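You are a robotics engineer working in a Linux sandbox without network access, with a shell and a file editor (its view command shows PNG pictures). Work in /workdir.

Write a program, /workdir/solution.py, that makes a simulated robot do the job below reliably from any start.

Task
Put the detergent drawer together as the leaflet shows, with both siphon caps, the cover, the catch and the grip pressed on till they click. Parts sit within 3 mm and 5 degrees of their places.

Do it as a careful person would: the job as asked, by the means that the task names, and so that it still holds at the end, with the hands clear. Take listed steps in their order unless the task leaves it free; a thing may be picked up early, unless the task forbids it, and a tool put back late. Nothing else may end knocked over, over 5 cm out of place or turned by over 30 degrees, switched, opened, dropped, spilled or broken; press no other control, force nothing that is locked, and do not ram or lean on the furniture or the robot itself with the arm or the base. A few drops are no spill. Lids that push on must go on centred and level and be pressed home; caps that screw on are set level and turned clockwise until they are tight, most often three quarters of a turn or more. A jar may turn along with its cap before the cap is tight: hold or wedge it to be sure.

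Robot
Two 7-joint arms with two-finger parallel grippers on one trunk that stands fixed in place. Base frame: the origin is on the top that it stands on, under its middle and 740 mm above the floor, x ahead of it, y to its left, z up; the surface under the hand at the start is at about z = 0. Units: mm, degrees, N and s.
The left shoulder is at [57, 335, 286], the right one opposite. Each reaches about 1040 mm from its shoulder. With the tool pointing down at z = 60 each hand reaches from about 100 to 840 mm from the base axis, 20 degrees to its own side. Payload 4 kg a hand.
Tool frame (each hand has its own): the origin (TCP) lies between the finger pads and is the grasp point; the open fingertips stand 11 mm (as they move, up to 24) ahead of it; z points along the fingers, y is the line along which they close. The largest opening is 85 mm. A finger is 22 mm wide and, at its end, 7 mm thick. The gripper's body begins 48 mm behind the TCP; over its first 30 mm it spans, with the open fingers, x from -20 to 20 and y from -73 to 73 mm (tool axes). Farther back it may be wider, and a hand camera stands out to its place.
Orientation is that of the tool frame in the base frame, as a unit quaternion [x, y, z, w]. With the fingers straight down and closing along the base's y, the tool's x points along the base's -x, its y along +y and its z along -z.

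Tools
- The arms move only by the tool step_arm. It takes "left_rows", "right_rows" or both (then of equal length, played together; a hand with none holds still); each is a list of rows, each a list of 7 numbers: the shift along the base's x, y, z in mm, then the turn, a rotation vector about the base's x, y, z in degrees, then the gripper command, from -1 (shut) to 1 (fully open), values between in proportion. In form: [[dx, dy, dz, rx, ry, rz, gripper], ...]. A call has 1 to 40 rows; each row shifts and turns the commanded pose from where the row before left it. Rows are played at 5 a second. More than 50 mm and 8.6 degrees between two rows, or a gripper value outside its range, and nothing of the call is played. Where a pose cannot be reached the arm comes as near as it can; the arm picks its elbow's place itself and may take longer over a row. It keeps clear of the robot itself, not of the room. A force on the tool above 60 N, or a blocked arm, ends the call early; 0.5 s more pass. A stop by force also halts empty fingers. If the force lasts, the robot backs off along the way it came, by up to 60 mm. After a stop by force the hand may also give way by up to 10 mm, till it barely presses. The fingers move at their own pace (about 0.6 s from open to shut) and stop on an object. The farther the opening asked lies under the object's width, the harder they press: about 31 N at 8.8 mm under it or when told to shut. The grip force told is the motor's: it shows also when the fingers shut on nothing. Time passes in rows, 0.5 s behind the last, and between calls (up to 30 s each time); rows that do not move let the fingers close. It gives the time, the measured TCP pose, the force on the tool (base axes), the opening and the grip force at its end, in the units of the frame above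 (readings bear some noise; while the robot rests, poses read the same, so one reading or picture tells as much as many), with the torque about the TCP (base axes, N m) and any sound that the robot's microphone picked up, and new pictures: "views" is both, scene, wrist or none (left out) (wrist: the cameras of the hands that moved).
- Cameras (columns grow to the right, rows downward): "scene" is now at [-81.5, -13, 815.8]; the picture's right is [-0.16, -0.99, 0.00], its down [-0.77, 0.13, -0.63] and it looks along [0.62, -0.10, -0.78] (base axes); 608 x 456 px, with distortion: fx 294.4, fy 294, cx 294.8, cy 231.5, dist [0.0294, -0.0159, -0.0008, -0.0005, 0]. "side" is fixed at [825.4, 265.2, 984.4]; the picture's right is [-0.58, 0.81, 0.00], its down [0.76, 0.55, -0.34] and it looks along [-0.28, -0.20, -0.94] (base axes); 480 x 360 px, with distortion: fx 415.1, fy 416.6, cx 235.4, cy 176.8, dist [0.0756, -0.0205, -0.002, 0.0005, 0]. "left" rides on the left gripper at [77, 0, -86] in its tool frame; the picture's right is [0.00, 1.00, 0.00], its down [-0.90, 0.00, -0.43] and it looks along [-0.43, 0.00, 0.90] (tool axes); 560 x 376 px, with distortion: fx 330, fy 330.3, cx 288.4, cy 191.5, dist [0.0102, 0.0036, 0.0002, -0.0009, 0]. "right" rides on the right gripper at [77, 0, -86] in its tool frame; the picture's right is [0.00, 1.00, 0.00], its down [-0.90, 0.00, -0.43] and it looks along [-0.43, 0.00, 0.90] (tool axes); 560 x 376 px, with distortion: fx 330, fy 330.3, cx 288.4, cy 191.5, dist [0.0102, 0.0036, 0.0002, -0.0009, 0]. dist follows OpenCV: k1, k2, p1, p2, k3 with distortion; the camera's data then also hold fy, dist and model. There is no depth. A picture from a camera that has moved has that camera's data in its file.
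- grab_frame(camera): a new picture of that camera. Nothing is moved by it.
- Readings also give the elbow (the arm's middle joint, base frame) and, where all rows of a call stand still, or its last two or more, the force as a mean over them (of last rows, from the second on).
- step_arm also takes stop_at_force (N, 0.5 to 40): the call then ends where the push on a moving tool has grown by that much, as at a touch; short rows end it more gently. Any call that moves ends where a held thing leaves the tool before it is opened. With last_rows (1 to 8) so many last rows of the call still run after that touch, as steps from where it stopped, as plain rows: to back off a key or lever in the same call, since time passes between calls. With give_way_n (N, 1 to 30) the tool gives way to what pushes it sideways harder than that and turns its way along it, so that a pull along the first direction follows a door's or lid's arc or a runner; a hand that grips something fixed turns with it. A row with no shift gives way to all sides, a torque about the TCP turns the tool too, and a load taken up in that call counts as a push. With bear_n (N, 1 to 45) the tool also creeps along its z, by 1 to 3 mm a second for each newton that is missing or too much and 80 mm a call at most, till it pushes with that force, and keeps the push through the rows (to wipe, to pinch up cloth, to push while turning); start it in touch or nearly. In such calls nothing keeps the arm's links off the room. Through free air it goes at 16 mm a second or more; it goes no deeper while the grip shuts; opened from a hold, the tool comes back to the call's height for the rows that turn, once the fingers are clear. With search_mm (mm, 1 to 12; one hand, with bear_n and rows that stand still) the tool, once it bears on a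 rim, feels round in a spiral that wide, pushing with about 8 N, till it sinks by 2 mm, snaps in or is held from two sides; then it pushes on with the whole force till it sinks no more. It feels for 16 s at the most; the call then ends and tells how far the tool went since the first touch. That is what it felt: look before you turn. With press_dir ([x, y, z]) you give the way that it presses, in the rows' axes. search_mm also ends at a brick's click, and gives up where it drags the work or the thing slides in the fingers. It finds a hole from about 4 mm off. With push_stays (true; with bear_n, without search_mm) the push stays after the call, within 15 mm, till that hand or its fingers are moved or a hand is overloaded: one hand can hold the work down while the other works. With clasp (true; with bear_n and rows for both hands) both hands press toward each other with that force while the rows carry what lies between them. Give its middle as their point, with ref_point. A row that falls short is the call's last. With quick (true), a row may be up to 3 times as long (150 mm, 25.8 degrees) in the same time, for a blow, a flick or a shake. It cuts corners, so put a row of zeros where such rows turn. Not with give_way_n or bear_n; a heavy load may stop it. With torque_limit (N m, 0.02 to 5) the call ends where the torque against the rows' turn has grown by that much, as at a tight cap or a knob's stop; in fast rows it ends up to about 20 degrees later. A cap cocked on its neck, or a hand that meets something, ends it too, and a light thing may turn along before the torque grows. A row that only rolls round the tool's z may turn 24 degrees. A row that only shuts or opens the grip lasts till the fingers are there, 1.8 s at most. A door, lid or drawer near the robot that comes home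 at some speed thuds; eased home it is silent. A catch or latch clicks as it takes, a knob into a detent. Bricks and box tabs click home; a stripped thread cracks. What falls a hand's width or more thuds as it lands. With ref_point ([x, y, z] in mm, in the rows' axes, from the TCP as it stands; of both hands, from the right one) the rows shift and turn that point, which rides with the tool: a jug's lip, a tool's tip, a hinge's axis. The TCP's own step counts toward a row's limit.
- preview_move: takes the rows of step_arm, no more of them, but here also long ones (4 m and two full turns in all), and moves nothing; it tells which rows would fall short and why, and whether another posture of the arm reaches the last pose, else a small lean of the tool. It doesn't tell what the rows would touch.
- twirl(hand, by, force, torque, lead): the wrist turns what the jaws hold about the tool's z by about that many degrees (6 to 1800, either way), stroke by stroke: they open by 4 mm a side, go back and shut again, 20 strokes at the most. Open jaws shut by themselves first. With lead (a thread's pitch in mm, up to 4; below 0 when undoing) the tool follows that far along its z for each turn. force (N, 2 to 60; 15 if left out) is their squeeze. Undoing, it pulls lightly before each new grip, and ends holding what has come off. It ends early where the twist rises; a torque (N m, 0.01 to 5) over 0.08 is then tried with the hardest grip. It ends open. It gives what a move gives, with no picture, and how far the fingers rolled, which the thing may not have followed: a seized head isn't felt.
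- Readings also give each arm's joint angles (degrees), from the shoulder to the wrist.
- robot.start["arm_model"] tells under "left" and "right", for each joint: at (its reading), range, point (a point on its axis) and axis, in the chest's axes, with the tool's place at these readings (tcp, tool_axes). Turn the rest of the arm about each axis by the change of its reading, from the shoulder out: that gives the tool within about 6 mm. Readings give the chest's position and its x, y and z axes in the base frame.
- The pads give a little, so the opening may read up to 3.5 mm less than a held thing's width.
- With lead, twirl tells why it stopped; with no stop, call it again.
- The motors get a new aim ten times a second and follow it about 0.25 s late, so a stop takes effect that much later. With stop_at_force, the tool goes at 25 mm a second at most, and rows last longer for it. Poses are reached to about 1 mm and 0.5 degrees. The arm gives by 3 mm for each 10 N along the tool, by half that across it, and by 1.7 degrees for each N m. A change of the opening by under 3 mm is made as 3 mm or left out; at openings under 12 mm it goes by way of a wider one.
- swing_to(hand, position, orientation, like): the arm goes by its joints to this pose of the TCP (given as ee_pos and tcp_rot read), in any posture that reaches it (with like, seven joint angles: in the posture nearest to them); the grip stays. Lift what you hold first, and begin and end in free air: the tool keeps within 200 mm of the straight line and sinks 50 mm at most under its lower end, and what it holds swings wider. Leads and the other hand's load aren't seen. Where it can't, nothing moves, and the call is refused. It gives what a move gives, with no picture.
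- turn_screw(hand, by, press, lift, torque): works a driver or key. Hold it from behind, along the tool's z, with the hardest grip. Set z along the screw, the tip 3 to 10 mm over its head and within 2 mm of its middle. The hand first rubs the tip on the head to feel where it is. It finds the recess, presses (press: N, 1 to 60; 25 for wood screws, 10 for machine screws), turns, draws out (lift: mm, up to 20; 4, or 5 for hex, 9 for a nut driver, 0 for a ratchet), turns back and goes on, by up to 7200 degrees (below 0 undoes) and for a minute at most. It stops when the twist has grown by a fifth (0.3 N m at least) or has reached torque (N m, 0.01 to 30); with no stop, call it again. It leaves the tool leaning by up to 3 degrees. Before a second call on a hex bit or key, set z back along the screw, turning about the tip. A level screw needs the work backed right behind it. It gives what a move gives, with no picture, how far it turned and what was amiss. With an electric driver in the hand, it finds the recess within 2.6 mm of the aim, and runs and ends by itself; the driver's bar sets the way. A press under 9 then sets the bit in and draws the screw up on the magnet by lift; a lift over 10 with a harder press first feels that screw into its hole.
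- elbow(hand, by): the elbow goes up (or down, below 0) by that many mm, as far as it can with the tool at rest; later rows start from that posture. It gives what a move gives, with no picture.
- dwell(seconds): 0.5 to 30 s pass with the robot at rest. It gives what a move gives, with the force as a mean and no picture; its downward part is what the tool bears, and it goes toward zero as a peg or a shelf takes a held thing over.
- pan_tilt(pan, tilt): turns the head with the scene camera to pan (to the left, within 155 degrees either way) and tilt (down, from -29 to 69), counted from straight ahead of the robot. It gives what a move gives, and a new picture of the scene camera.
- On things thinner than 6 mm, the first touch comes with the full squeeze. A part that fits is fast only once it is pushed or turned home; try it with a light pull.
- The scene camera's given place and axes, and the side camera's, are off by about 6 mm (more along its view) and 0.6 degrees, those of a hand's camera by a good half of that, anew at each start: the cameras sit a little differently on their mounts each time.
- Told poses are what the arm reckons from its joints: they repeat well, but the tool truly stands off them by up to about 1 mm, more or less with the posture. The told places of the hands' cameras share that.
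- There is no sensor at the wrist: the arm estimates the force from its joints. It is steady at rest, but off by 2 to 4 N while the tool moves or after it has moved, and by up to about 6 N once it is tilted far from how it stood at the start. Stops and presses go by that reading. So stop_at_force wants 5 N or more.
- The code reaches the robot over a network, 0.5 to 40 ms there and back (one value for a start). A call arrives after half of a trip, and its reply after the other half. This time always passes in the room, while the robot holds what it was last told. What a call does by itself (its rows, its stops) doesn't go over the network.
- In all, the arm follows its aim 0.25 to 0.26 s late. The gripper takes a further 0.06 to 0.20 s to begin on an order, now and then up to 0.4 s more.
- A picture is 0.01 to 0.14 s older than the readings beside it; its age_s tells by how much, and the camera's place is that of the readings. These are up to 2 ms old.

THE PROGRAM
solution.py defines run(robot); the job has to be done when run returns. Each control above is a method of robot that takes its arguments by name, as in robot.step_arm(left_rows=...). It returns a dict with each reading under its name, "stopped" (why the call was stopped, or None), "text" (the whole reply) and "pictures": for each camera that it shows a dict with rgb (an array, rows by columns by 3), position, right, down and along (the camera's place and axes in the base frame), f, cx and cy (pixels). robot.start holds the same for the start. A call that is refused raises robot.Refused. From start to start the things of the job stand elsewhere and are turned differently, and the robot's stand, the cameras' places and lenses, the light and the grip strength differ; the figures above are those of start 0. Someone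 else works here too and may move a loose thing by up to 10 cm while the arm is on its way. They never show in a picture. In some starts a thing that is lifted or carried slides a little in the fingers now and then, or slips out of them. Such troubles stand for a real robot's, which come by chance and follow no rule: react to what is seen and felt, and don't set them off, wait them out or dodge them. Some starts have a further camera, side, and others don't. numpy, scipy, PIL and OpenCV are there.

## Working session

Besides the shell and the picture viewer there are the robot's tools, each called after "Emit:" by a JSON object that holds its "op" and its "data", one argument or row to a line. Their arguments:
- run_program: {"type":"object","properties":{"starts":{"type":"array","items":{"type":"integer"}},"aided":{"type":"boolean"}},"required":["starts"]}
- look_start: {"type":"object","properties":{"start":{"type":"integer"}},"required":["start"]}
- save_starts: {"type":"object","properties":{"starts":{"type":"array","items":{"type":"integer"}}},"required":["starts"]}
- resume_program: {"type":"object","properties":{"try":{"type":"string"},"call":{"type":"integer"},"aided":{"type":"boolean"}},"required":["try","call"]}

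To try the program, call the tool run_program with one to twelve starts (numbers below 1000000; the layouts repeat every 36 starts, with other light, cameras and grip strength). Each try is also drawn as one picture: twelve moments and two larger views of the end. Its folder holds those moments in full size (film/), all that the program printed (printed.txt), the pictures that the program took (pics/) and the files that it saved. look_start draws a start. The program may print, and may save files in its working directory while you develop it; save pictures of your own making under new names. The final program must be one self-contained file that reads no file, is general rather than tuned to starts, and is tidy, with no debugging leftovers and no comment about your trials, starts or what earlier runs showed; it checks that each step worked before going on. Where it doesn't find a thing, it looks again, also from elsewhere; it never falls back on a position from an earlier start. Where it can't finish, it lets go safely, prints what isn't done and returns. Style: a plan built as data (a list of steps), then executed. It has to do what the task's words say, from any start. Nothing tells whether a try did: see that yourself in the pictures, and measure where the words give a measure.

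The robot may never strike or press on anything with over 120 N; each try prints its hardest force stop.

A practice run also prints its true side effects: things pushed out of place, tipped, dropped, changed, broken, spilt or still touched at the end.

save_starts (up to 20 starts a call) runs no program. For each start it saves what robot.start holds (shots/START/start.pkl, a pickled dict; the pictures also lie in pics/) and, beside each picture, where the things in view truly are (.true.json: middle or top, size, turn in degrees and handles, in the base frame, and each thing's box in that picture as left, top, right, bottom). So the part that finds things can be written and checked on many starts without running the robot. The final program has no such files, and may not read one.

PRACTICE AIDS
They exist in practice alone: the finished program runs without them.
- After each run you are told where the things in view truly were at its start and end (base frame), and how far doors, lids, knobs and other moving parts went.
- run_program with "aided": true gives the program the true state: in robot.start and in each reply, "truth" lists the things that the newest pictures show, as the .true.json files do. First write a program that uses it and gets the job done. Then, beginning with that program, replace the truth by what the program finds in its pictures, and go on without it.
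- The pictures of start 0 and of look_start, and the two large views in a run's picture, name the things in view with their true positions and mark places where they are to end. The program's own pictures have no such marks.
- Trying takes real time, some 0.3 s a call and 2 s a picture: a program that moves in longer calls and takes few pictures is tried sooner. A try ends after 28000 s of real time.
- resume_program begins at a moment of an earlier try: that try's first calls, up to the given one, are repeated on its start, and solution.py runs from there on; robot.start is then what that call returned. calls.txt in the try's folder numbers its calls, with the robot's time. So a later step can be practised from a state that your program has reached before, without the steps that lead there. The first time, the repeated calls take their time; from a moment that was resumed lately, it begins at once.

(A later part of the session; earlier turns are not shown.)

View /workdir/pics/a.png

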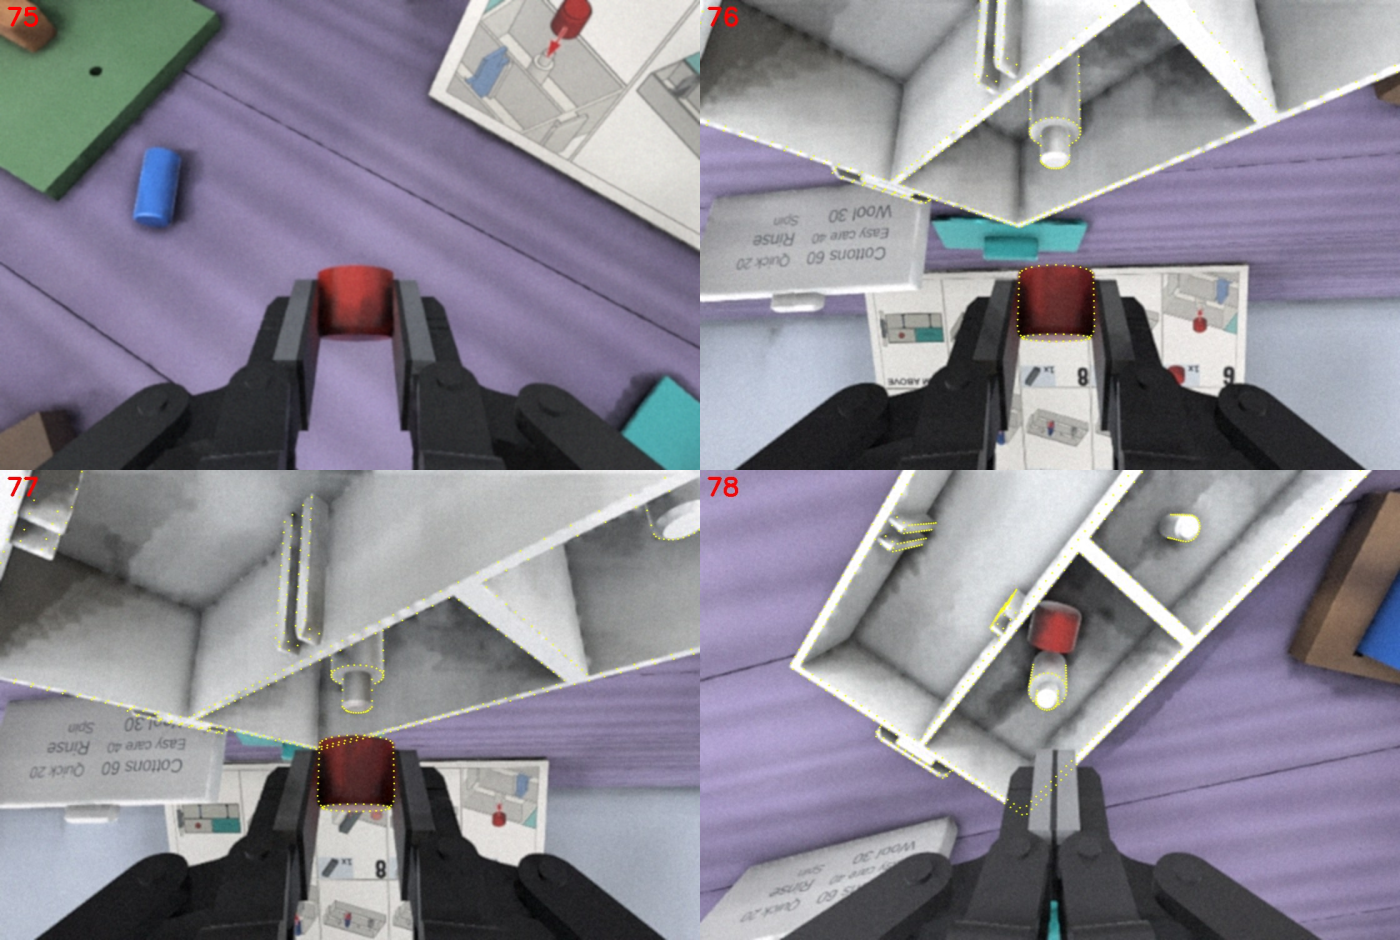

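```bash
cd /workdir && wc -l src/*.py && cat src/h_job.py
```

```text
   184 src/a_geom.py
   157 src/b_parts.py
    93 src/c_kin.py
   396 src/d_vision.py
   112 src/e_rig.py
   168 src/f_room.py
   255 src/g_planner.py
   591 src/h_job.py
    34 src/i_plan.py
  1990 total


# ---------------------------------------------------------------- skills

GOOD = 0.6         # the share of a thing's edges that has to show
FAIR = 0.5         # the same for a part in the hand or in the body
ATTEMPTS = 9       # how often a step is taken up again
PRESS_FORCES = 18, 27, 36, 45


def direction(azimuth, tilt):
    """Downward, tilted toward an azimuth."""
    return about_z(azimuth) @ about_y(-tilt) @ (0, 0, -1)


def levelled(kind, T):
    """T turned about the thing's middle into the rest that it is nearest to, if it is near one."""
    for rest in kind.rests:
        for up in (rest[2, :3], -rest[2, :3]):
            if angle(T[2, :3], up) < 3:
                middle = pose(*apply(T, kind.shape.middle))
                return middle @ pose(0, 0, 0, *np.degrees(np.cross(T[:3, :3] @ up, (0, 0, 1)))) @ inverse(middle) @ T
    return T


def flipped(kind, T):
    return T @ pose(*kind.shape.middle) @ pose(rx=180) @ pose(*-kind.shape.middle)


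def apart(A, B, point):
    """How far a point of a thing, and by what angle the thing, is moved from pose A to pose B."""
    return norm(apply(A, point) - apply(B, point)), norm(turn_between(A, B))


class Job:
    """The things that the robot can do; each raises Failed if it did not work.

    It keeps the seats of the parts that are in the body; those that are home are fitted, and belong to the assembly.
    """

    def __init__(self, robot):
        self.rig, scene = Rig(robot), robot.start["pictures"]["scene"]
        self.room = Room(self.rig.arms, View(scene, camera_pose(scene)))
        self.arm = self.rig.arms[0]
        self.things, self.seats, self.fitted, self.avoid = {}, {}, [], []
        self.body, self.assembly = None, BODY
        for arm in self.rig.arms:
            self.view(arm, robot.start["pictures"][arm.name])

    # ------------------------------------------------------------ getting about

    def hand(self, arm):
        """Balls that fill the hand and what it holds, in the tool's frame."""
        if arm.hold:
            return np.vstack([gripper_balls(arm.opening, arm.opening), placed(load_balls(arm.hold.thing.kind), arm.hold.seen)])
        return gripper_balls(max(arm.opening, arm.asked), min(arm.opening, arm.asked))

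    def way(self, arm, joints):
        """The postures of a clear way to joints, if need be by way of higher ones; or None."""
        hand, load = self.hand(arm), [arm.hold and arm.hold.thing]
        route = functools.partial(self.room.route, arm, hand=hand, but=load, loaded=bool(arm.hold))
        high, higher = ([arm.chain.lifted(q, height) for q in (arm.joints, joints)] for height in (150, 300))
        parked = self.room.parked(arm)
        for stops in ([], high, higher, [parked], [high[0], parked, high[1]], [higher[0], parked, higher[1]]):
            if all(arm.chain.slack(q) > 0 and self.room.arm_gap(arm, q, hand, load) > 0 for q in stops):
                legs = list(itertools.takewhile(bool, itertools.starmap(route, itertools.pairwise([arm.joints, *stops, joints]))))
                if len(legs) > len(stops):
                    return sum(legs, [])
        note("no way", arm.joints, joints)  #DBG
        return None

    def travel(self, arm, joints):
        postures = self.way(arm, joints)
        if postures is None:
            raise Failed(f"the {arm.name} arm finds no clear way")
        for posture in postures:
            self.rig.swing(arm, posture)

    def park(self, arm):
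        if abs(arm.joints - self.room.parked(arm)).max() > 10:
            self.travel(arm, self.room.parked(arm))

    def go(self, arm, joints, opening=None):
        """Parks the other arm and takes this one to a posture, where it opens to opening."""
        if arm is not self.arm:
            self.park(self.arm)
            self.arm = arm
        if opening is not None and opening < arm.asked:
            self.rig.set_fingers(arm, opening)
        hold = arm.hold
        try:
            self.travel(arm, joints)
        except Failed:
            if arm.hold is hold:
                self.avoid.append((arm, arm.chain.forward(joints)[0]))
            raise
        if opening is not None:
            self.rig.set_fingers(arm, opening)

    def back_off(self):
        """Raises the working hand out of whatever it is close to."""
        arm = self.arm
        balls = placed(self.hand(arm), arm.tool)
        if min(self.room.gap(balls, [arm.hold and arm.hold.thing]), (balls @ (0, 0, 1, -1)).min()) < 20:
            self.rig.step(arm, raised(arm.tool, 45), 5, 25)

    # ------------------------------------------------------------ looking

    def view(self, arm, picture=None):
        picture = picture or self.rig.picture(arm)
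        load = [(arm.hold.thing.kind.shape, arm.tool @ arm.hold.seen)] if arm.hold else []
        view = View(picture, arm.tool @ arm.camera, [(finger_shape(arm.opening), arm.tool), *load])
        if arm.table is None:
            arm.table = commonest_tint(view, self.room.top[::3], self.room.tint)
        view.table = arm.table
        record(view, arm)  #DBG
        return view

    def look_at(self, target, distances, directions, opening=60):
        """A view of target along the first of directions that a hand can take; a hand with a part looks past it."""
        hold, options = self.arm.hold, []
        camera = NOMINAL_CAMERA @ pose(ry=22 * bool(hold))
        for (k, along), distance, arm in itertools.product(enumerate(directions), distances, [self.arm] if hold else self.rig.arms):
            aim = Rotation.align_vectors([along], [(0, 0, 1)])[0].as_rotvec(degrees=True)
            for roll in range(0, 360, 30):
                tool = pose(*(target - distance * along), *aim) @ pose(rz=roll) @ inverse(camera)
                joints = arm.chain.posture(tool, 0)
                if joints is not None and tilt(tool) < 65:
                    effort = abs(joints - arm.joints).max() / 40 + 2 * SWITCH_COST * (arm is not self.arm) + tilt(tool) / 15
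                    effort += max(abs(joints - self.room.parked(arm))[0] - 70, 0) / 8
                    options.append((4 * k + 4 * distances.index(distance) + effort, arm, tool))
        hand = (self.hand(self.arm) if hold else gripper_balls(opening, opening)) + (0, 0, 0, 10)
        for _, arm, tool in sorted(options, key=lambda option: option[0]):
            postures = not shunned(self.avoid, arm, tool) and self.room.posture(arm, tool, hand, but=[hold and hold.thing])
            if postures and self.way(arm, postures[0]):
                self.go(arm, postures[0], None if hold else opening)
                return self.view(arm)
        raise Failed("no hand can take the view that is needed")

    def look_down(self, target, distance):
        outward = heading(target)
        return self.look_at(target, [distance, 1.25 * distance], [direction(outward + a, t) for a, t in
                                                                  ((0, 0), (0, 15), (180, 15), (0, 30), (180, 30), (0, 45))], 85)

    def scan(self, offset=0):
        """Views of the whole table within reach."""
        views = []
        for u, w in ((190, 150), (190, -130), (470, -130), (750, -130), (750, 150), (470, 150)):
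            with contextlib.suppress(Failed):
                views.append(self.look_down((u + offset) * self.room.along + (w + offset / 2) * self.room.across, 480 - abs(offset)))
        if not views:
            raise Failed("no hand can look at the table")
        return views

    def with_riders(self, thing):
        """A thing, and all that moves with it."""
        if thing.kind is STAND:
            return [thing] + [part for part in self.things.values() if part.kind in (COMB, FLAP) and part not in self.seats]
        return [thing, *self.seats] if thing is self.body else [thing]

    def detect(self, thing, views, centre, extent, rests):
        """The best fit of a thing at rest in views, among the others whose places are known; or None."""
        left_out = self.with_riders(thing) + [t for t in self.room.things if t.astray]
        others = [t for t in self.room.things if t not in left_out and t.pose is not None]
        among, fits = self.room.shapes(left_out), []
        if thing.kind in (COMB, FLAP):
            fits += [settle(thing.kind, self.things["stand"].pose @ pose(x, 0, 5), views, among) for x in (-25, 25)]
            rests = [rest for rest in rests if rest[2, 2] < 0.9]
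        fits += search(self.assembly if thing is self.body else thing.kind, rests, views, centre, extent, among, self.room.edges)
        fits = [f for f in fits if f.support > GOOD and not any(
            t.kind.shape.distance(apply(inverse(t.pose) @ f.pose, thing.kind.shape.middle[None]))[0] < 2 for t in others)]
        note("detect", thing.name, [(round(float(f.support), 2), int(f.score), apply(f.pose, thing.kind.shape.middle).round()) for f in sorted(fits, key=lambda f: -f.score)][:3])  #DBG
        return max(fits, key=lambda f: f.score, default=None)

    def survey(self, wanted):
        """Parks the arms, then finds each of the wanted things (name, kind, how it lies) and what else is in the way."""
        for arm in self.rig.arms:
            self.rig.swing(arm, self.room.parked(arm))
        for name, kind, _ in wanted:
            self.things[name] = Thing(name, kind)
        self.room.things += self.things.values()
        self.body, views = self.things["body"], []
        for offset in (0, 90, -90):
            views += self.scan(offset)
            for name, kind, rest in wanted:
                thing = self.things[name]
                if thing.pose is None and (kind not in (COMB, FLAP) or self.things["stand"].pose is not None):
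                    found = self.detect(thing, views, 480 * self.room.along, 560, kind.rests if offset else [kind.rests[rest]])
                    thing.pose = found and levelled(kind, found.pose)
            missing = [name for name, thing in self.things.items() if thing.pose is None]
            if not missing:
                break
        else:
            raise Failed("not found: " + ", ".join(missing))
        self.room.walls = [max(self.room.walls, key=lambda wall: wall[0] @ self.things["leaflet"].middle)]
        self.room.map_clutter(views)
        self.sight(self.body, self.look_down(self.body.middle, 300))
        overlay(views, self.room.shapes(), self.room)  #DBG

    def find_resting(self, thing, views, extent):
        """The fit of a thing that rests on the table or in the stand, or None."""
        if thing.kind in (COMB, FLAP):
            stand = self.things["stand"]
            found = self.detect(stand, views, stand.middle * (1, 1, 0), 130, STAND.rests)
            stand.pose = found.pose if found and found.support > 0.8 else stand.pose
        found = self.detect(thing, views, thing.middle * (1, 1, 0), extent, thing.kind.rests)
        overlay(views, [(thing.kind.shape, found.pose)] if found else [])  #DBG
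        return found

    def find_tumbled(self, thing, centre):
        """The fit of a part that lies anyhow near centre, from views on all sides; or None."""
        views, shown, target = [], set(), np.r_[centre[:2], 30]
        for azimuth, lean in ((0, 0), (0, 22), (120, 22), (240, 22)):
            with contextlib.suppress(Failed):
                views.append(self.look_at(target, [240, 300], [direction(azimuth + aside, lean) for aside in (0, 30, -30)], 85))
                shown.add(self.shows_body(views[-1]))
        if shown - {None} == {False}:
            self.relocate(self.body)
        if len(views) < 2:
            return None
        resting = self.find_resting(thing, views, 200)
        fits = search_tumbled(thing.kind, views, target, self.room.shapes([thing]), [thing.pose])
        note("tumbled", [(round(float(f.support), 2), int(f.score), apply(f.pose, thing.kind.shape.middle).round(), round(angle(f.pose[:3, 2], (0, 0, 1)))) for f in fits])  #DBG
        tell(thing, target, self.room)  #DBG
        found = max((f for f in fits if f.support > FAIR), key=lambda f: f.score, default=None)
        thing.tumbled = bool(found) and not (resting and resting.score > 0.75 * found.score)
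        overlay(views, [(thing.kind.shape, found.pose)] if thing.tumbled else [])  #DBG
        return found if thing.tumbled else resting

    def relocate(self, thing):
        """Finds a thing that is no longer where it was: near by, among others, then anywhere."""
        near = [lambda: self.find_resting(thing, [self.view(self.arm)], 130),
                lambda: self.find_resting(thing, [self.look_down(thing.middle * (1, 1, 0), 330)], 220)]
        places = [lambda: thing.middle, lambda: self.body.middle, lambda: self.room.likeliest_place(thing, self.scan(45))]
        among = [lambda place=place: self.find_tumbled(thing, place()) for place in places if thing is not self.body]
        anywhere = [lambda offset=offset: self.find_resting(thing, self.scan(offset), 700) for offset in (0, 90)]
        thing.misses, thing.tumbled = thing.misses + 1, False
        for look in near * (thing.misses < 2) + among[:1] + anywhere[:1] + among[1:] + anywhere[1:]:
            with contextlib.suppress(Failed):
                if found := look():
                    self.put(thing, found.pose if thing.tumbled else levelled(thing.kind, found.pose))
                    thing.astray = thing.socket_seen = False
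                    return
        raise Failed(f"the {thing.name} is nowhere to be seen")

    def put(self, thing, T):
        """Notes where a thing is, and with the body all that has been fitted to it."""
        thing.pose = T
        for part, seat in self.seats.items():
            part.pose = self.body.pose @ seat.pose

    def miss(self, thing, why="is not where it was"):
        """Notes that a thing has to be looked for; gives the failure."""
        thing.astray = True
        return Failed(f"the {thing.name} {why}")

    def sight(self, thing, view):
        """Corrects the pose of a thing at rest, and tells its sides or ends apart where the view shows them."""
        kind, among = thing.kind, self.room.shapes([thing])
        found = settle(kind, thing.pose, [view], among)
        note("sight", thing.name, round(found.support, 2), int(found.length), (found.pose - thing.pose)[:3, 3], turn_between(thing.pose, found.pose))  #DBG
        if kind.turns == 1:
            turned = settle(kind, spun(thing.pose, kind.shape, 180), [view], among)
            note("  turned", turned.support, int(turned.length))  #DBG
            found = turned if turned.support > found.support + 0.04 else found
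        overlay([view], [(kind.shape, found.pose)])  #DBG
        if found.support < GOOD:
            raise self.miss(thing)
        self.put(thing, levelled(kind, found.pose))
        for T in (thing.pose, flipped(kind, thing.pose)) * bool(kind.socket):
< truncated lines 282-327 >
...est < FAIR or abs(found.pose[2, 3]) > 6:
            return False
        self.put(body, found.pose)
        body.misses = 0
        return True

    def measure_body(self, view):
        if not self.shows_body(view):
            raise self.miss(self.body)

    # ------------------------------------------------------------ handling

    def take(self, thing, move):
        """Grips and lifts a part; where it lies crowded, more slowly, and minding that the body stays behind."""
        arm, grasp, planned, crowded = move.arm, move.grasp, thing.pose, thing.tumbled or move.grasp.makeshift
        self.go(arm, move.take.back, grasp.opening)
        if not crowded:
            self.sight(thing, self.view(arm))
        if max(apart(planned, thing.pose, thing.kind.shape.middle)) > 9:
            raise Failed(f"the {thing.name} lies otherwise than planned")
        goal = thing.pose @ grasp.tool
        stopped = (self.rig.step(arm, goal @ pose(z=-30), *(3, 10) if crowded else ())
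                   or self.rig.step(arm, goal @ pose(z=-8), 5, 10) or self.rig.step(arm, goal, 2, 10))
        there = not stopped or norm((arm.tool - goal)[:3, 3]) < 2.5
        if there and thing.middle[2] < 4:    # so flat a part is taken with the fingertips on the table
            self.rig.step(arm, raised(goal, -4), 1, 5)
        if there:
            self.rig.set_fingers(arm, 0)
        note("gripped", arm.opening, grasp.width, (inverse(goal) @ arm.tool)[:3, 3], arm.force)  #DBG
        least, most = (2, grasp.opening - 2) if grasp.makeshift else (max(grasp.width - 4, 1), grasp.width + 2.5)
        if not (there and least < arm.opening < most):
            self.let_go(arm, grasp.opening - arm.opening)
            raise self.miss(thing, "was not gripped")
        taken = shifted(inverse(grasp.tool), (inverse(arm.tool) @ goal)[:3, 3] * (1, 0, 1))
        arm.hold = Hold(thing, arm.opening, heading(-arm.tool[2, [2, 0]]), taken, taken, taken, poor=grasp.makeshift)
        self.rig.step(arm, shifted(arm.tool, 20 * unit(move.take.lift)), 5, 20)
        if crowded and self.shows_body(self.view(arm)) is False:
            self.rig.step(arm, goal, 2, 10)
            self.let_go(arm, grasp.opening - arm.opening)
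            self.avoid.append((arm, goal))
            thing.astray = True
            raise self.miss(self.body, "has come along")
        self.rig.step(arm, shifted(goal, move.take.lift), *(5, 20) if crowded else ())
        thing.misses, thing.tumbled = 0, False
        arm.hold.image = self.view(arm).image

    def let_go(self, arm, spread):
        arm.hold = None
        self.rig.set_fingers(arm, min(arm.opening + spread, 85))
        self.rig.step(arm, arm.tool @ pose(z=-APPROACH), 10)

    def set_down(self, arm, target):
        thing, poor = arm.hold.thing, arm.hold.poor
        for height in (50, 30):
            seen = self.measure_hold(arm, self.view(arm))
            goal = target @ inverse(arm.hold.seen)
            self.rig.step(arm, raised(goal, height if not seen else 25))
            if seen:
                break
        stopped = self.rig.step(arm, raised(goal, 7), 3, 8)
        if stopped and seen:
            self.avoid.append((arm, goal))
            raise Failed(f"something is in the way of the {thing.name}")
        if not stopped:
            self.rig.step(arm, raised(goal, -5), 1, 5)
        note("set down", (arm.tool - goal)[:3, 3], arm.force)  #DBG
        self.let_go(arm, SPREAD)
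        thing.pose, thing.astray = target, poor or not seen

    def line_up(self, arm, place, mouth):
        """Brings the held part just above its guide, looking and correcting; gives the tool's pose for the seat."""
        hold = arm.hold
        for look in range(5):
            view = self.view(arm)
            seen = self.measure_hold(arm, view)
            self.measure_body(view)
            if hold.poor:
                raise Failed(f"the {hold.thing.name} has slid in the fingers")
            target = self.body.pose @ place
            goal, off = target @ inverse(hold.seen), norm((inverse(target) @ hold.thing.pose)[:2, 3])
            note("off", off)  #DBG
            self.rig.step(arm, shifted(goal, (mouth + (25 + 15 * (look % 2) if not seen else 5 if look else 12)) * target[:3, 2]), 8)
            if seen and look and off < 1.5:
                return goal
        hold.poor = True
        raise Failed(f"the {hold.thing.name} could not be lined up")

    def elbow_room(self, thing, place):
        """The least shift of the body that lets a part come down beside it, clear of its neighbours; None if there is no need."""
        def gap(kind, T, shift):
            balls = np.insert(kind.shape.points, 3, 0, 1)
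            return self.room.gap(placed(balls, shifted(self.body.pose @ T, shift)), [thing, *self.with_riders(self.body)])

        for shift in sorted(itertools.product(range(-28, 29, 4), range(-28, 29, 4), [0]), key=lambda s: np.hypot(s[0], 1.5 * s[1])):
            shift = self.body.pose[:3, :3] @ shift
            if gap(thing.kind, place, shift) > 6 and gap(BODY, pose(), shift) > min(gap(BODY, pose(), 0) - 1, 4):
                return shift if shift.any() else None
        return None

    def insert(self, arm, seat, target):
        """Lowers the held part into its guide, feeling for it where it stands on the rim, and lets go.

        Where the part would come down on a neighbour, it draws the body aside once it is in its guide.
        """
        thing, place = arm.hold.thing, inverse(self.body.pose) @ target

        def height():
            return (arm.tool - goal)[2, 3]

        for _ in range(3):
            goal = self.line_up(arm, place, seat.mouth)
            aside = self.elbow_room(thing, place) if seat.overhangs else None
            self.rig.step(arm, shifted(goal, (-20 if aside is None else 25) * self.body.pose[:3, 2]), 1.5, 8)
            note("pushed", (arm.tool - goal)[:3, 3], arm.force, self.rig.clicks, aside)  #DBG
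            if height() > seat.entered:
                self.rig.bear(arm, 12, search_mm=4)
                note("searched", (arm.tool - goal)[:3, 3], arm.force, self.rig.clicks)  #DBG
                beside = aside is None and norm((arm.tool - goal)[:2, 3]) > 4
                if beside and (height() > 5 or not seat.click):
                    self.rig.step(arm, raised(arm.tool, seat.mouth + 15 - height()), 5)
                    continue
            if aside is not None and height() < seat.entered:
                self.rig.step(arm, raised(arm.tool, 25 - height()), 3)
                self.rig.step(arm, shifted(arm.tool, aside), 2, 15)
                self.put(self.body, shifted(self.body.pose, aside))
                self.rig.step(arm, raised(arm.tool, -40), 1.5, 8)
                note("drawn", (arm.tool - goal)[:3, 3], arm.force)  #DBG
            if seat.loose + 3 < height() < seat.entered:
                self.rig.bear(arm, 12)
                note("borne", (arm.tool - goal)[:3, 3], arm.force, self.rig.clicks)  #DBG
            left_at = height()
            if left_at < seat.entered:
                arm.hold, self.seats[thing] = None, seat
                self.put(self.body, self.body.pose)
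                self.let_go(arm, 0.6 * SPREAD)
                return left_at
            self.rig.step(arm, raised(arm.tool, 25), 5)
        arm.hold.poor = True
        raise Failed(f"the {thing.name} does not go in")

    def press(self, thing, forces):
        """Presses on the middle of a part's top with the closed fingertips, harder till it clicks; gives its height over the seat."""
        top = apply(thing.pose, (0, 0, thing.kind.shape.high[2]))
        options = []
        for arm, yaw, lean in itertools.product(self.rig.arms, range(0, 360, 15), (0, 10, -10, 20, -20, 30, -30)):
            tool = pose(*top, rz=yaw) @ pose(ry=180 + lean) @ pose(10 * np.sign(lean), 0, -fingertip(0))
            cost = reach_cost(arm, tool[None])[0] + (lean / 5) ** 2 + norm(turn_between(arm.tool, tool)) / 30 + 20 * (arm is not self.arm)
            options += [(cost, arm, tool)] * bool(cost < np.inf)
        for _, arm, tool in sorted(options, key=lambda option: option[0]):
            postures = not shunned(self.avoid, arm, tool) and self.room.posture(arm, tool, gripper_balls(0, 0), [raised(tool, 55)], [thing])
            if postures:
                break
        else:
            raise Failed(f"no hand can press on the {thing.name}")
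        self.go(arm, postures[1], 0)
        planned, clicks = thing.pose, self.rig.clicks
        self.measure_body(self.view(arm))
        tool = thing.pose @ inverse(planned) @ tool
        self.rig.step(arm, raised(tool, 40))
        if self.rig.step(arm, raised(tool, 8), 3, 6) or self.rig.step(arm, raised(tool, -8), 1.5, 6):
            note("touched", (arm.tool - tool)[:3, 3], arm.force, self.rig.clicks)  #DBG
            for force in forces:
                if self.rig.clicks == clicks and (force == forces[0] or (arm.tool - tool)[2, 3] < 6):
                    self.rig.bear(arm, force)
                    note("pressed", force, (arm.tool - tool)[:3, 3], arm.force, self.rig.clicks)  #DBG
        height = (arm.tool - tool)[2, 3]
        self.rig.step(arm, raised(tool, 55), 10)
        return height

    def in_seat(self, thing):
        """Whether the part shows in its seat, from here or from above."""
        for look in (lambda: self.view(self.arm), lambda: self.look_down(thing.middle, 220)):
            view = look()
            self.measure_body(view)
            found = fit(thing.kind.shape, thing.pose, [view], (1, 1, 0.3, 0.5, 0.5, 1), reaches=(5, 3, 2), among=self.room.shapes([thing]))
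            note("check", found.support, int(found.length), (inverse(thing.pose) @ found.pose)[:3, 3], turn_between(thing.pose, found.pose))  #DBG
            overlay([view], [(thing.kind.shape, found.pose)])  #DBG
            shift, turn = apart(thing.pose, found.pose, thing.kind.shape.middle)
            if found.support > FAIR and shift < 3 and turn < 5:
                return True
        return False

    def height_in_guide(self, thing, seat):
        """How high a loose part stands in its guide; None if it is not in it."""
        for turn in np.arange(0, 360, 360 / thing.kind.turns):
            for T in (thing.pose, flipped(thing.kind, thing.pose)) if thing.kind.socket else (thing.pose,):
                local = inverse(self.body.pose @ seat.pose @ pose(rz=turn)) @ T
                if norm(local[:2, 3]) < 3 and -3 < local[2, 3] < seat.entered and norm(turn_between(pose(), local)) < 10:
                    return local[2, 3]
        return None

    def next_move(self, thing, seat):
        """The next carry of a part; one that lies badly is first taken anyhow to a free spot."""
        def planner(choices):
            return Planner(self.room, thing, choices, self.body, seat, self.arm, self.avoid)

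        known = self.arm.hold or thing.socket_seen or not thing.kind.socket
        known = known or not thing.tumbled and (abs(thing.pose[2, 2]) > 0.7 or self.find_socket(thing))
        regular = planner(grasps(thing.kind))
        move = known and regular.next_move()
        if not move and not self.arm.hold and (choices := makeshift_grasps(thing, self.room, len(self.avoid) + thing.misses)):
            move = planner(choices).put_away(regular)
        if not move:
            raise Failed(f"the {thing.name} can be put nowhere") if self.arm.hold else self.miss(thing, "cannot be gripped as it lies")
        note("MOVE", thing.name, move.arm.name, round(tilt(thing.pose @ move.grasp.tool)), round(tilt(move.target @ move.grasp.tool)), move.grasp.width, move.grasp.opening, move.grasp.makeshift, move.seated, move.target[:3, 3])  #DBG
        return move

    def carry(self, thing, seat):
        """Takes a part one move nearer to its seat; gives the height at which it was let go there."""
        move = self.next_move(thing, seat)
        if move.take:
            self.take(thing, move)
        self.go(move.arm, move.leave.up)
        return self.insert(move.arm, seat, move.target) if move.seated else self.set_down(move.arm, move.target)

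    def press_home(self, thing, height, clicks):
        """Presses a part that is in its guide till it has clicked, or stands at its height if it has no catch."""
        if not self.seats[thing].click:
            if height > 2.5:
                height = self.press(thing, PRESS_FORCES[:1])
            return abs(height) < 5 and self.in_seat(thing)
        for _ in range(3):
            if self.rig.clicks == clicks:
                height = self.press(thing, PRESS_FORCES)
            if self.rig.clicks > clicks:
                return True
            self.avoid.append((self.arm, self.arm.tool))
            if not self.in_seat(thing):
                return False
        print(f"The {thing.name} is in its seat and was pressed with {PRESS_FORCES[-1]} N, but no click was heard.")
        return True

    def mount(self, name, seat):
        """Brings a part to its seat and presses it home."""
        thing, clicks, height, refusals = self.things[name], self.rig.clicks, 0, 0
        self.avoid = []
        for attempt in range(ATTEMPTS):
            try:
                if attempt:
                    self.back_off()
                for _ in range(5):
                    for other in self.things.values():
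                        if other.astray:
                            self.relocate(other)
                    if thing in self.seats:
                        break
                    if not self.arm.hold and refusals < 2 and (height := self.height_in_guide(thing, seat)) is not None:
                        thing.tumbled, self.seats[thing] = False, seat
                        self.put(self.body, self.body.pose)
                        break
                    height = self.carry(thing, seat)
                else:
                    raise Failed(f"the {name} has not got to its seat")
                if self.press_home(thing, height, clicks):
                    self.fitted, self.assembly = [*self.fitted, thing], joined(self.assembly, thing.kind, seat.pose)
                    return
                del self.seats[thing]
                thing.misses, refusals = thing.misses + 1, refusals + 1
                raise self.miss(thing, "is not home")
            except Failed as failure:
                note("TROUBLE", failure)  #DBG
                if attempt == ATTEMPTS - 1:
                    raise

    def clear_hands(self):
        """Puts down what is still held, and parks the arms."""
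        self.avoid = []
        for _ in range(ATTEMPTS):
            with contextlib.suppress(Failed):
                self.back_off()
                if self.arm.hold:
                    self.arm.hold.poor = True
                    self.carry(self.arm.hold.thing, Seat(pose(), 0, 0))
                for arm in self.rig.arms:
                    self.park(arm)
                return
```

```bash
cd /workdir && cat src/f_room.py
```

```text
# ---------------------------------------------------------------- the room, and ways through it

CELL = 5.0
GROUND = np.stack(np.broadcast_arrays(np.arange(-300, 1201, CELL), np.arange(-900, 1101, CELL)[:, None], 0.0), -1)
CLUTTER_HEIGHT = 45
WANTED_MARGIN = 20


def placed(balls, T):
    return np.c_[apply(T, balls[:, :3]), balls[:, 3]]


def gap_between(balls, others):
    return (norm(balls[:, None, :3] - others[:, :3]) - balls[:, 3:] - others[:, 3]).min()


def bare_table(view):
    """The cells of GROUND where view shows the table top; its seams are bridged."""
    return cv2.morphologyEx(view.sample(view.bare() * view.open, GROUND), cv2.MORPH_CLOSE, np.ones((3, 3))) > 0.5


def table_axes(top):
    """The directions along and across a long table, from points on it: its long edges run straight."""
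    turns = np.array([about_z(a) for a in np.arange(-90, 90, 0.5)])
    across = top @ turns[:, :, 1].T
    low, high = across.min(0), across.max(0)
    at_edge = ((across < low + 25) | (across > high - 25)).sum(0)
    return turns[(at_edge * (high - low < 1.2 * (high - low).min())).argmax()].T[:2]


class Room:
    """What the arms have to keep clear of: the table, walls along it, the things on it and each other."""

    def __init__(self, arms, scene):
        self.arms = arms
        self.things = [Thing("trunk", TRUNK, pose())] + [Thing("column", COLUMN, pose(*arm.chain.shoulder[:2])) for arm in arms]
        self.from_clutter = np.full(GROUND.shape[:2], 1e3)
        radius = norm(GROUND)
        scene.table = commonest_tint(scene, GROUND[(radius > 120) & (radius < 380)])
        self.tint, wide = scene.table, GROUND * 1.7
        self.top = wide[ndimage.binary_opening(scene.sample(scene.bare(), wide) > 0.5, iterations=3)]
        self.along, self.across = table_axes(self.top)
        self.edges = [(side, (self.top @ side).max()) for side in (self.across, -self.across)]
        self.walls = [(side, max(offset - 35, *(arm.chain.shoulder @ side + 70 for arm in arms))) for side, offset in self.edges]

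    def shapes(self, but=()):
        return [(t.kind.shape, t.pose) for t in self.things if t.pose is not None and t not in but]

    def map_clutter(self, views):
        """Marks what is neither bare table nor a known thing."""
        seen = np.any([view.sample(view.past(self.shapes()), GROUND) > 0.9 for view in views], 0)
        clutter = ndimage.binary_opening(seen & ~np.any([bare_table(view) for view in views], 0), np.ones((3, 3)))
        self.from_clutter = CELL * (ndimage.distance_transform_edt(~clutter) - 0.5)

    def likeliest_place(self, thing, views):
        """Where on the table, away from the other things, the views show most of a thing's colour."""
        masks = [view.past(self.shapes([thing])) for view in views]
        like = sum(view.sample(view.likeness(thing.kind.colours) * mask, GROUND) for view, mask in zip(views, masks))
        like /= sum(view.sample(mask, GROUND) for view, mask in zip(views, masks)) + 1
        inland = np.all([GROUND @ side < offset - 40 for side, offset in self.edges], 0) & (norm(GROUND) < 950)
        return GROUND.reshape(-1, 3)[ndimage.gaussian_filter(like * inland * (self.from_clutter > 0), 3).argmax()]

    def gap(self, balls, but=()):
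        """How near the balls come to anything but the table top and the arms; 40 at the most."""
        centres, radii = balls[:, :3], balls[:, 3]
        cells = np.rint((centres[:, :2] - GROUND[0, 0, :2]) / CELL).astype(int).clip(0, np.array(GROUND.shape[1::-1]) - 1)
        gaps = [40, (np.maximum(self.from_clutter[cells[:, 1], cells[:, 0]], centres[:, 2] - CLUTTER_HEIGHT) - radii).min()]
        gaps += [(offset - centres @ side - radii).min() for side, offset in self.walls]
        for thing in self.things:
            if thing.pose is not None and thing not in but:
                shape, local = thing.kind.shape, (centres - thing.pose[:3, 3]) @ thing.pose[:3, :3]
                near = np.maximum(shape.low - local, local - shape.high).max(1) - radii < 40
                if near.any():
                    gaps.append((shape.distance(local[near]) - radii[near]).min() - thing.kind.berth)
        return min(gaps)

    def parked(self, arm):
        """A posture high above the work, close to the arm's own shoulder."""
        return np.array([heading(self.along), 0, 0, 52, 0, 102, 90]) * arm.chain.signs

    def arm_gap(self, arm, joints, hand, but=()):
        """How near the arm and the balls in its hand come to anything, the other arm being parked."""
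        other = self.arms[arm is self.arms[0]]
        other_tool, other_links = other.links(self.parked(other))
        other_links = np.vstack([other_links, placed(np.array([[0, 0, -30, 75], [25, 0, -130, 90]]), other_tool)])
        tool, links = arm.links(joints)
        hand = placed(hand, tool)
        bulky = hand[hand[:, 3] > 10]
        return min(self.gap(np.vstack([links[2:], hand]), but), gap_between(np.vstack([links, bulky]), other_links) - 15,
                   gap_between(bulky, links[:5]) - 10, (np.vstack([links, bulky]) @ (0, 0, 1, -1)).min() - 3)

    def posture(self, arm, tool, hand, also=(), but=()):
        """Joints for tool, and for each pose in also as reached from there, all clear and within range; or None."""
        best = None
        for swivel in (0, 20, -20, 40, -40, 60, -60):
            joints = arm.chain.posture(tool, swivel)
            if joints is None or arm.chain.ease(joints) < 4:
                continue
            joints = arm.chain.follow(joints, tool, 2, keep=2)
            postures = [joints] + [arm.chain.follow(joints, T, 4) for T in also]
            slack = min(map(arm.chain.ease, postures))
            if slack > (best[0] + 3 if best else 5) and all(self.arm_gap(arm, q, hand, but) > 1.5 for q in postures):
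                best = slack, postures
                if slack > 14:
                    break

    def sweep(self, arm, first, last, lift, straight):
        """Postures from first to last, the tool raised by lift on the way; it goes straight, or as the joints swing it."""
        start, end = (arm.chain.forward(q)[0][:3, 3] for q in (first, last))
        count = int(max(abs(last - first).max() / 6, norm(end - start) / 15, lift / 6, 1)) + 1
        postures = [first]
        for share in np.arange(1, count) / count:
            joints, place = first + share * (last - first), start + share * (end - start)
            place[2] += lift * min(1, 5 * share, 5 - 5 * share)
            if not straight:
                swung = arm.chain.forward(joints)[0][:3, 3]
                place = np.r_[swung[:2], max(swung[2], place[2])]
            postures.append(arm.chain.brought(joints, place))
        return postures + [last]

    def route(self, arm, first, last, hand, but=(), loaded=False):
        """The postures of a clear way from first to last, or None; a load goes straight and low if it can."""
        def hand_gap(joints):
            balls = placed(hand, arm.chain.forward(joints)[0])
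            return min(self.gap(balls, but), (balls @ (0, 0, 1, -1)).min())

        def room_for_arm(joints):
            return min(self.arm_gap(arm, joints, hand, but), 5 * arm.chain.slack(joints))

        least, start, end = min(1, room_for_arm(first), room_for_arm(last)) - 1, hand_gap(first) - 1.5, hand_gap(last) - 1.5
        best = 0, None
        for straight, lift in itertools.product((loaded, not loaded), (0, 30, 60, 100, 160, 240)):
            postures = self.sweep(arm, first, last, lift, straight)
            margin = WANTED_MARGIN
            for k, joints in enumerate(postures[1:-1], 1):
                gap = hand_gap(joints)
                if gap < min(start + 3 * k, end + 3 * (len(postures) - 1 - k)):
                    margin = min(margin, gap)
                if margin <= best[0] or room_for_arm(joints) < least:
                    break
            else:
                best = margin + 4, postures
                if best[0] >= WANTED_MARGIN:
                    break
        return best[1] and thinned(arm.chain, best[1], np.clip(best[0] / 2, 3, 8))


def thinned(chain, postures, tolerance):
    """The few postures between which plain joint moves stay near the way that all of them make (elbow and wrist less so)."""
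    def marks(joints):
        tool, points, _ = chain.forward(joints)
        return tool[:3, 3], points[3] / 2, points[5] / 2

    places, kept, first = [marks(q) for q in postures], [], 0
    while first < len(postures) - 1:
        last = first + 1
        for end in range(first + 2, len(postures)):
            between = np.linspace(postures[first], postures[end], end - first + 1)
            stray = np.array([marks(q) for q in between[1:-1]]) - places[first + 1:end]
            if norm(stray).max() > tolerance or abs(postures[end] - postures[first]).max() > 100:
                break
            last = end
        kept.append(postures[last])
        first = last
    return kept
```

```bash
cd /workdir && sed -n 262,335p src/h_job.py
```

```text
        if kind.turns == 1:
            turned = settle(kind, spun(thing.pose, kind.shape, 180), [view], among)
            note("  turned", turned.support, int(turned.length))  #DBG
            found = turned if turned.support > found.support + 0.04 else found
        overlay([view], [(kind.shape, found.pose)])  #DBG
        if found.support < GOOD:
            raise self.miss(thing)
        self.put(thing, levelled(kind, found.pose))
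        for T in (thing.pose, flipped(kind, thing.pose)) * bool(kind.socket):
            if (socket := has_socket(kind, T, view, among)) is not None:
                thing.pose, thing.socket_seen = T if socket else flipped(kind, T), True

    def find_socket(self, thing):
        """Looks at the ends of a part that lies on its side, to tell which one has the socket; tells if it could."""
        directions, among = [], self.room.shapes([thing])
        for (lean, aside), end in itertools.product(((45, 0), (36, 0), (45, 25), (45, -25)), (thing.pose, flipped(thing.kind, thing.pose))):
            along = direction(heading(end[:3, 2]) + aside, lean)
            directions += [along] * (not hidden(among, thing.middle - 170 * along, end[None, :3, 3], 4)[0])
        while directions and not thing.socket_seen:
            try:
                view = self.look_at(thing.middle, [150, 190], directions)
            except Failed:
                break
            self.sight(thing, view)
            directions = [along for along in directions if angle(along, view.pose[:3, 2]) > 24]
        return thing.socket_seen

    def measure_hold(self, arm, view):
        """Finds how the part sits in the fingers, by the edges that have come along since the last look; tells if it has."""
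        hold, steady = arm.hold, View(view.lens, view.pose, view.own[:1])
        steady.earlier, hold.image = [hold.image], view.image
        pinch, downs = np.array([0, 0, fingertip(arm.opening) - 8]), (hold.down, heading(-arm.tool[2, [2, 0]]))
        aside = round(1 + 12 * np.sin(np.radians(np.ptp(downs) / 2)))
        slides = range(-aside, aside + 1), [0], np.arange(-3, 21.1, 1.5), [0], np.arange(-21, 21.1, 1.5), [0]
        found = fit_widely(hold.thing.kind.shape, arm.tool @ hold.settled, steady, (0.25, 0.1, 0.6, 0.15, 0.3, 0.15),
                           arm.tool @ pose(*pinch, ry=np.mean(downs)), slides)
        change = inverse(pose(*pinch)) @ inverse(arm.tool) @ found.pose @ inverse(hold.taken) @ pose(*pinch)  #DBG
        note("in hand", round(found.support, 2), int(found.length), arm.opening, change[:3, 3], turn_between(np.eye(4), change))  #DBG
        if found.support < FAIR:
            return False
        hold.thing.pose, hold.seen = found.pose, inverse(arm.tool) @ found.pose
        if max(apart(inverse(hold.settled), inverse(hold.seen), pinch)) > 3:
            hold.settled = hold.seen
        hold.poor |= norm(turn_between(hold.taken, hold.seen)) > 12 and hold.thing.kind not in (COMB, FLAP)
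        return True

    def shows_body(self, view):
        """Corrects the body's pose, if view shows it near where it was; tells if it does, or None if it looks elsewhere."""
        body, shape = self.body, self.assembly.shape
        found = fit_body(shape, body.pose, view, self.room.shapes([body, *self.fitted]))
        note("measure", round(found.support, 2), round(found.weakest, 2), int(found.length), (found.pose - body.pose)[:3, 3], turn_between(body.pose, found.pose), found.pose[2, 3])  #DBG
        overlay([view], [(shape, found.pose)] + [(a.hold.thing.kind.shape, a.hold.thing.pose) for a in self.rig.arms if a.hold])  #DBG
        if found.length < 300:
            return None
        if found.support < GOOD or found.weakest < FAIR or abs(found.pose[2, 3]) > 6:
            return False
        self.put(body, found.pose)
        body.misses = 0
        return True

    def measure_body(self, view):
        if not self.shows_body(view):
            raise self.miss(self.body)

    # ------------------------------------------------------------ handling

    def take(self, thing, move):
        """Grips and lifts a part; where it lies crowded, more slowly, and minding that the body stays behind."""
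        arm, grasp, planned, crowded = move.arm, move.grasp, thing.pose, thing.tumbled or move.grasp.makeshift
        self.go(arm, move.take.back, grasp.opening)
        if not crowded:
            self.sight(thing, self.view(arm))
        if max(apart(planned, thing.pose, thing.kind.shape.middle)) > 9:
            raise Failed(f"the {thing.name} lies otherwise than planned")
```

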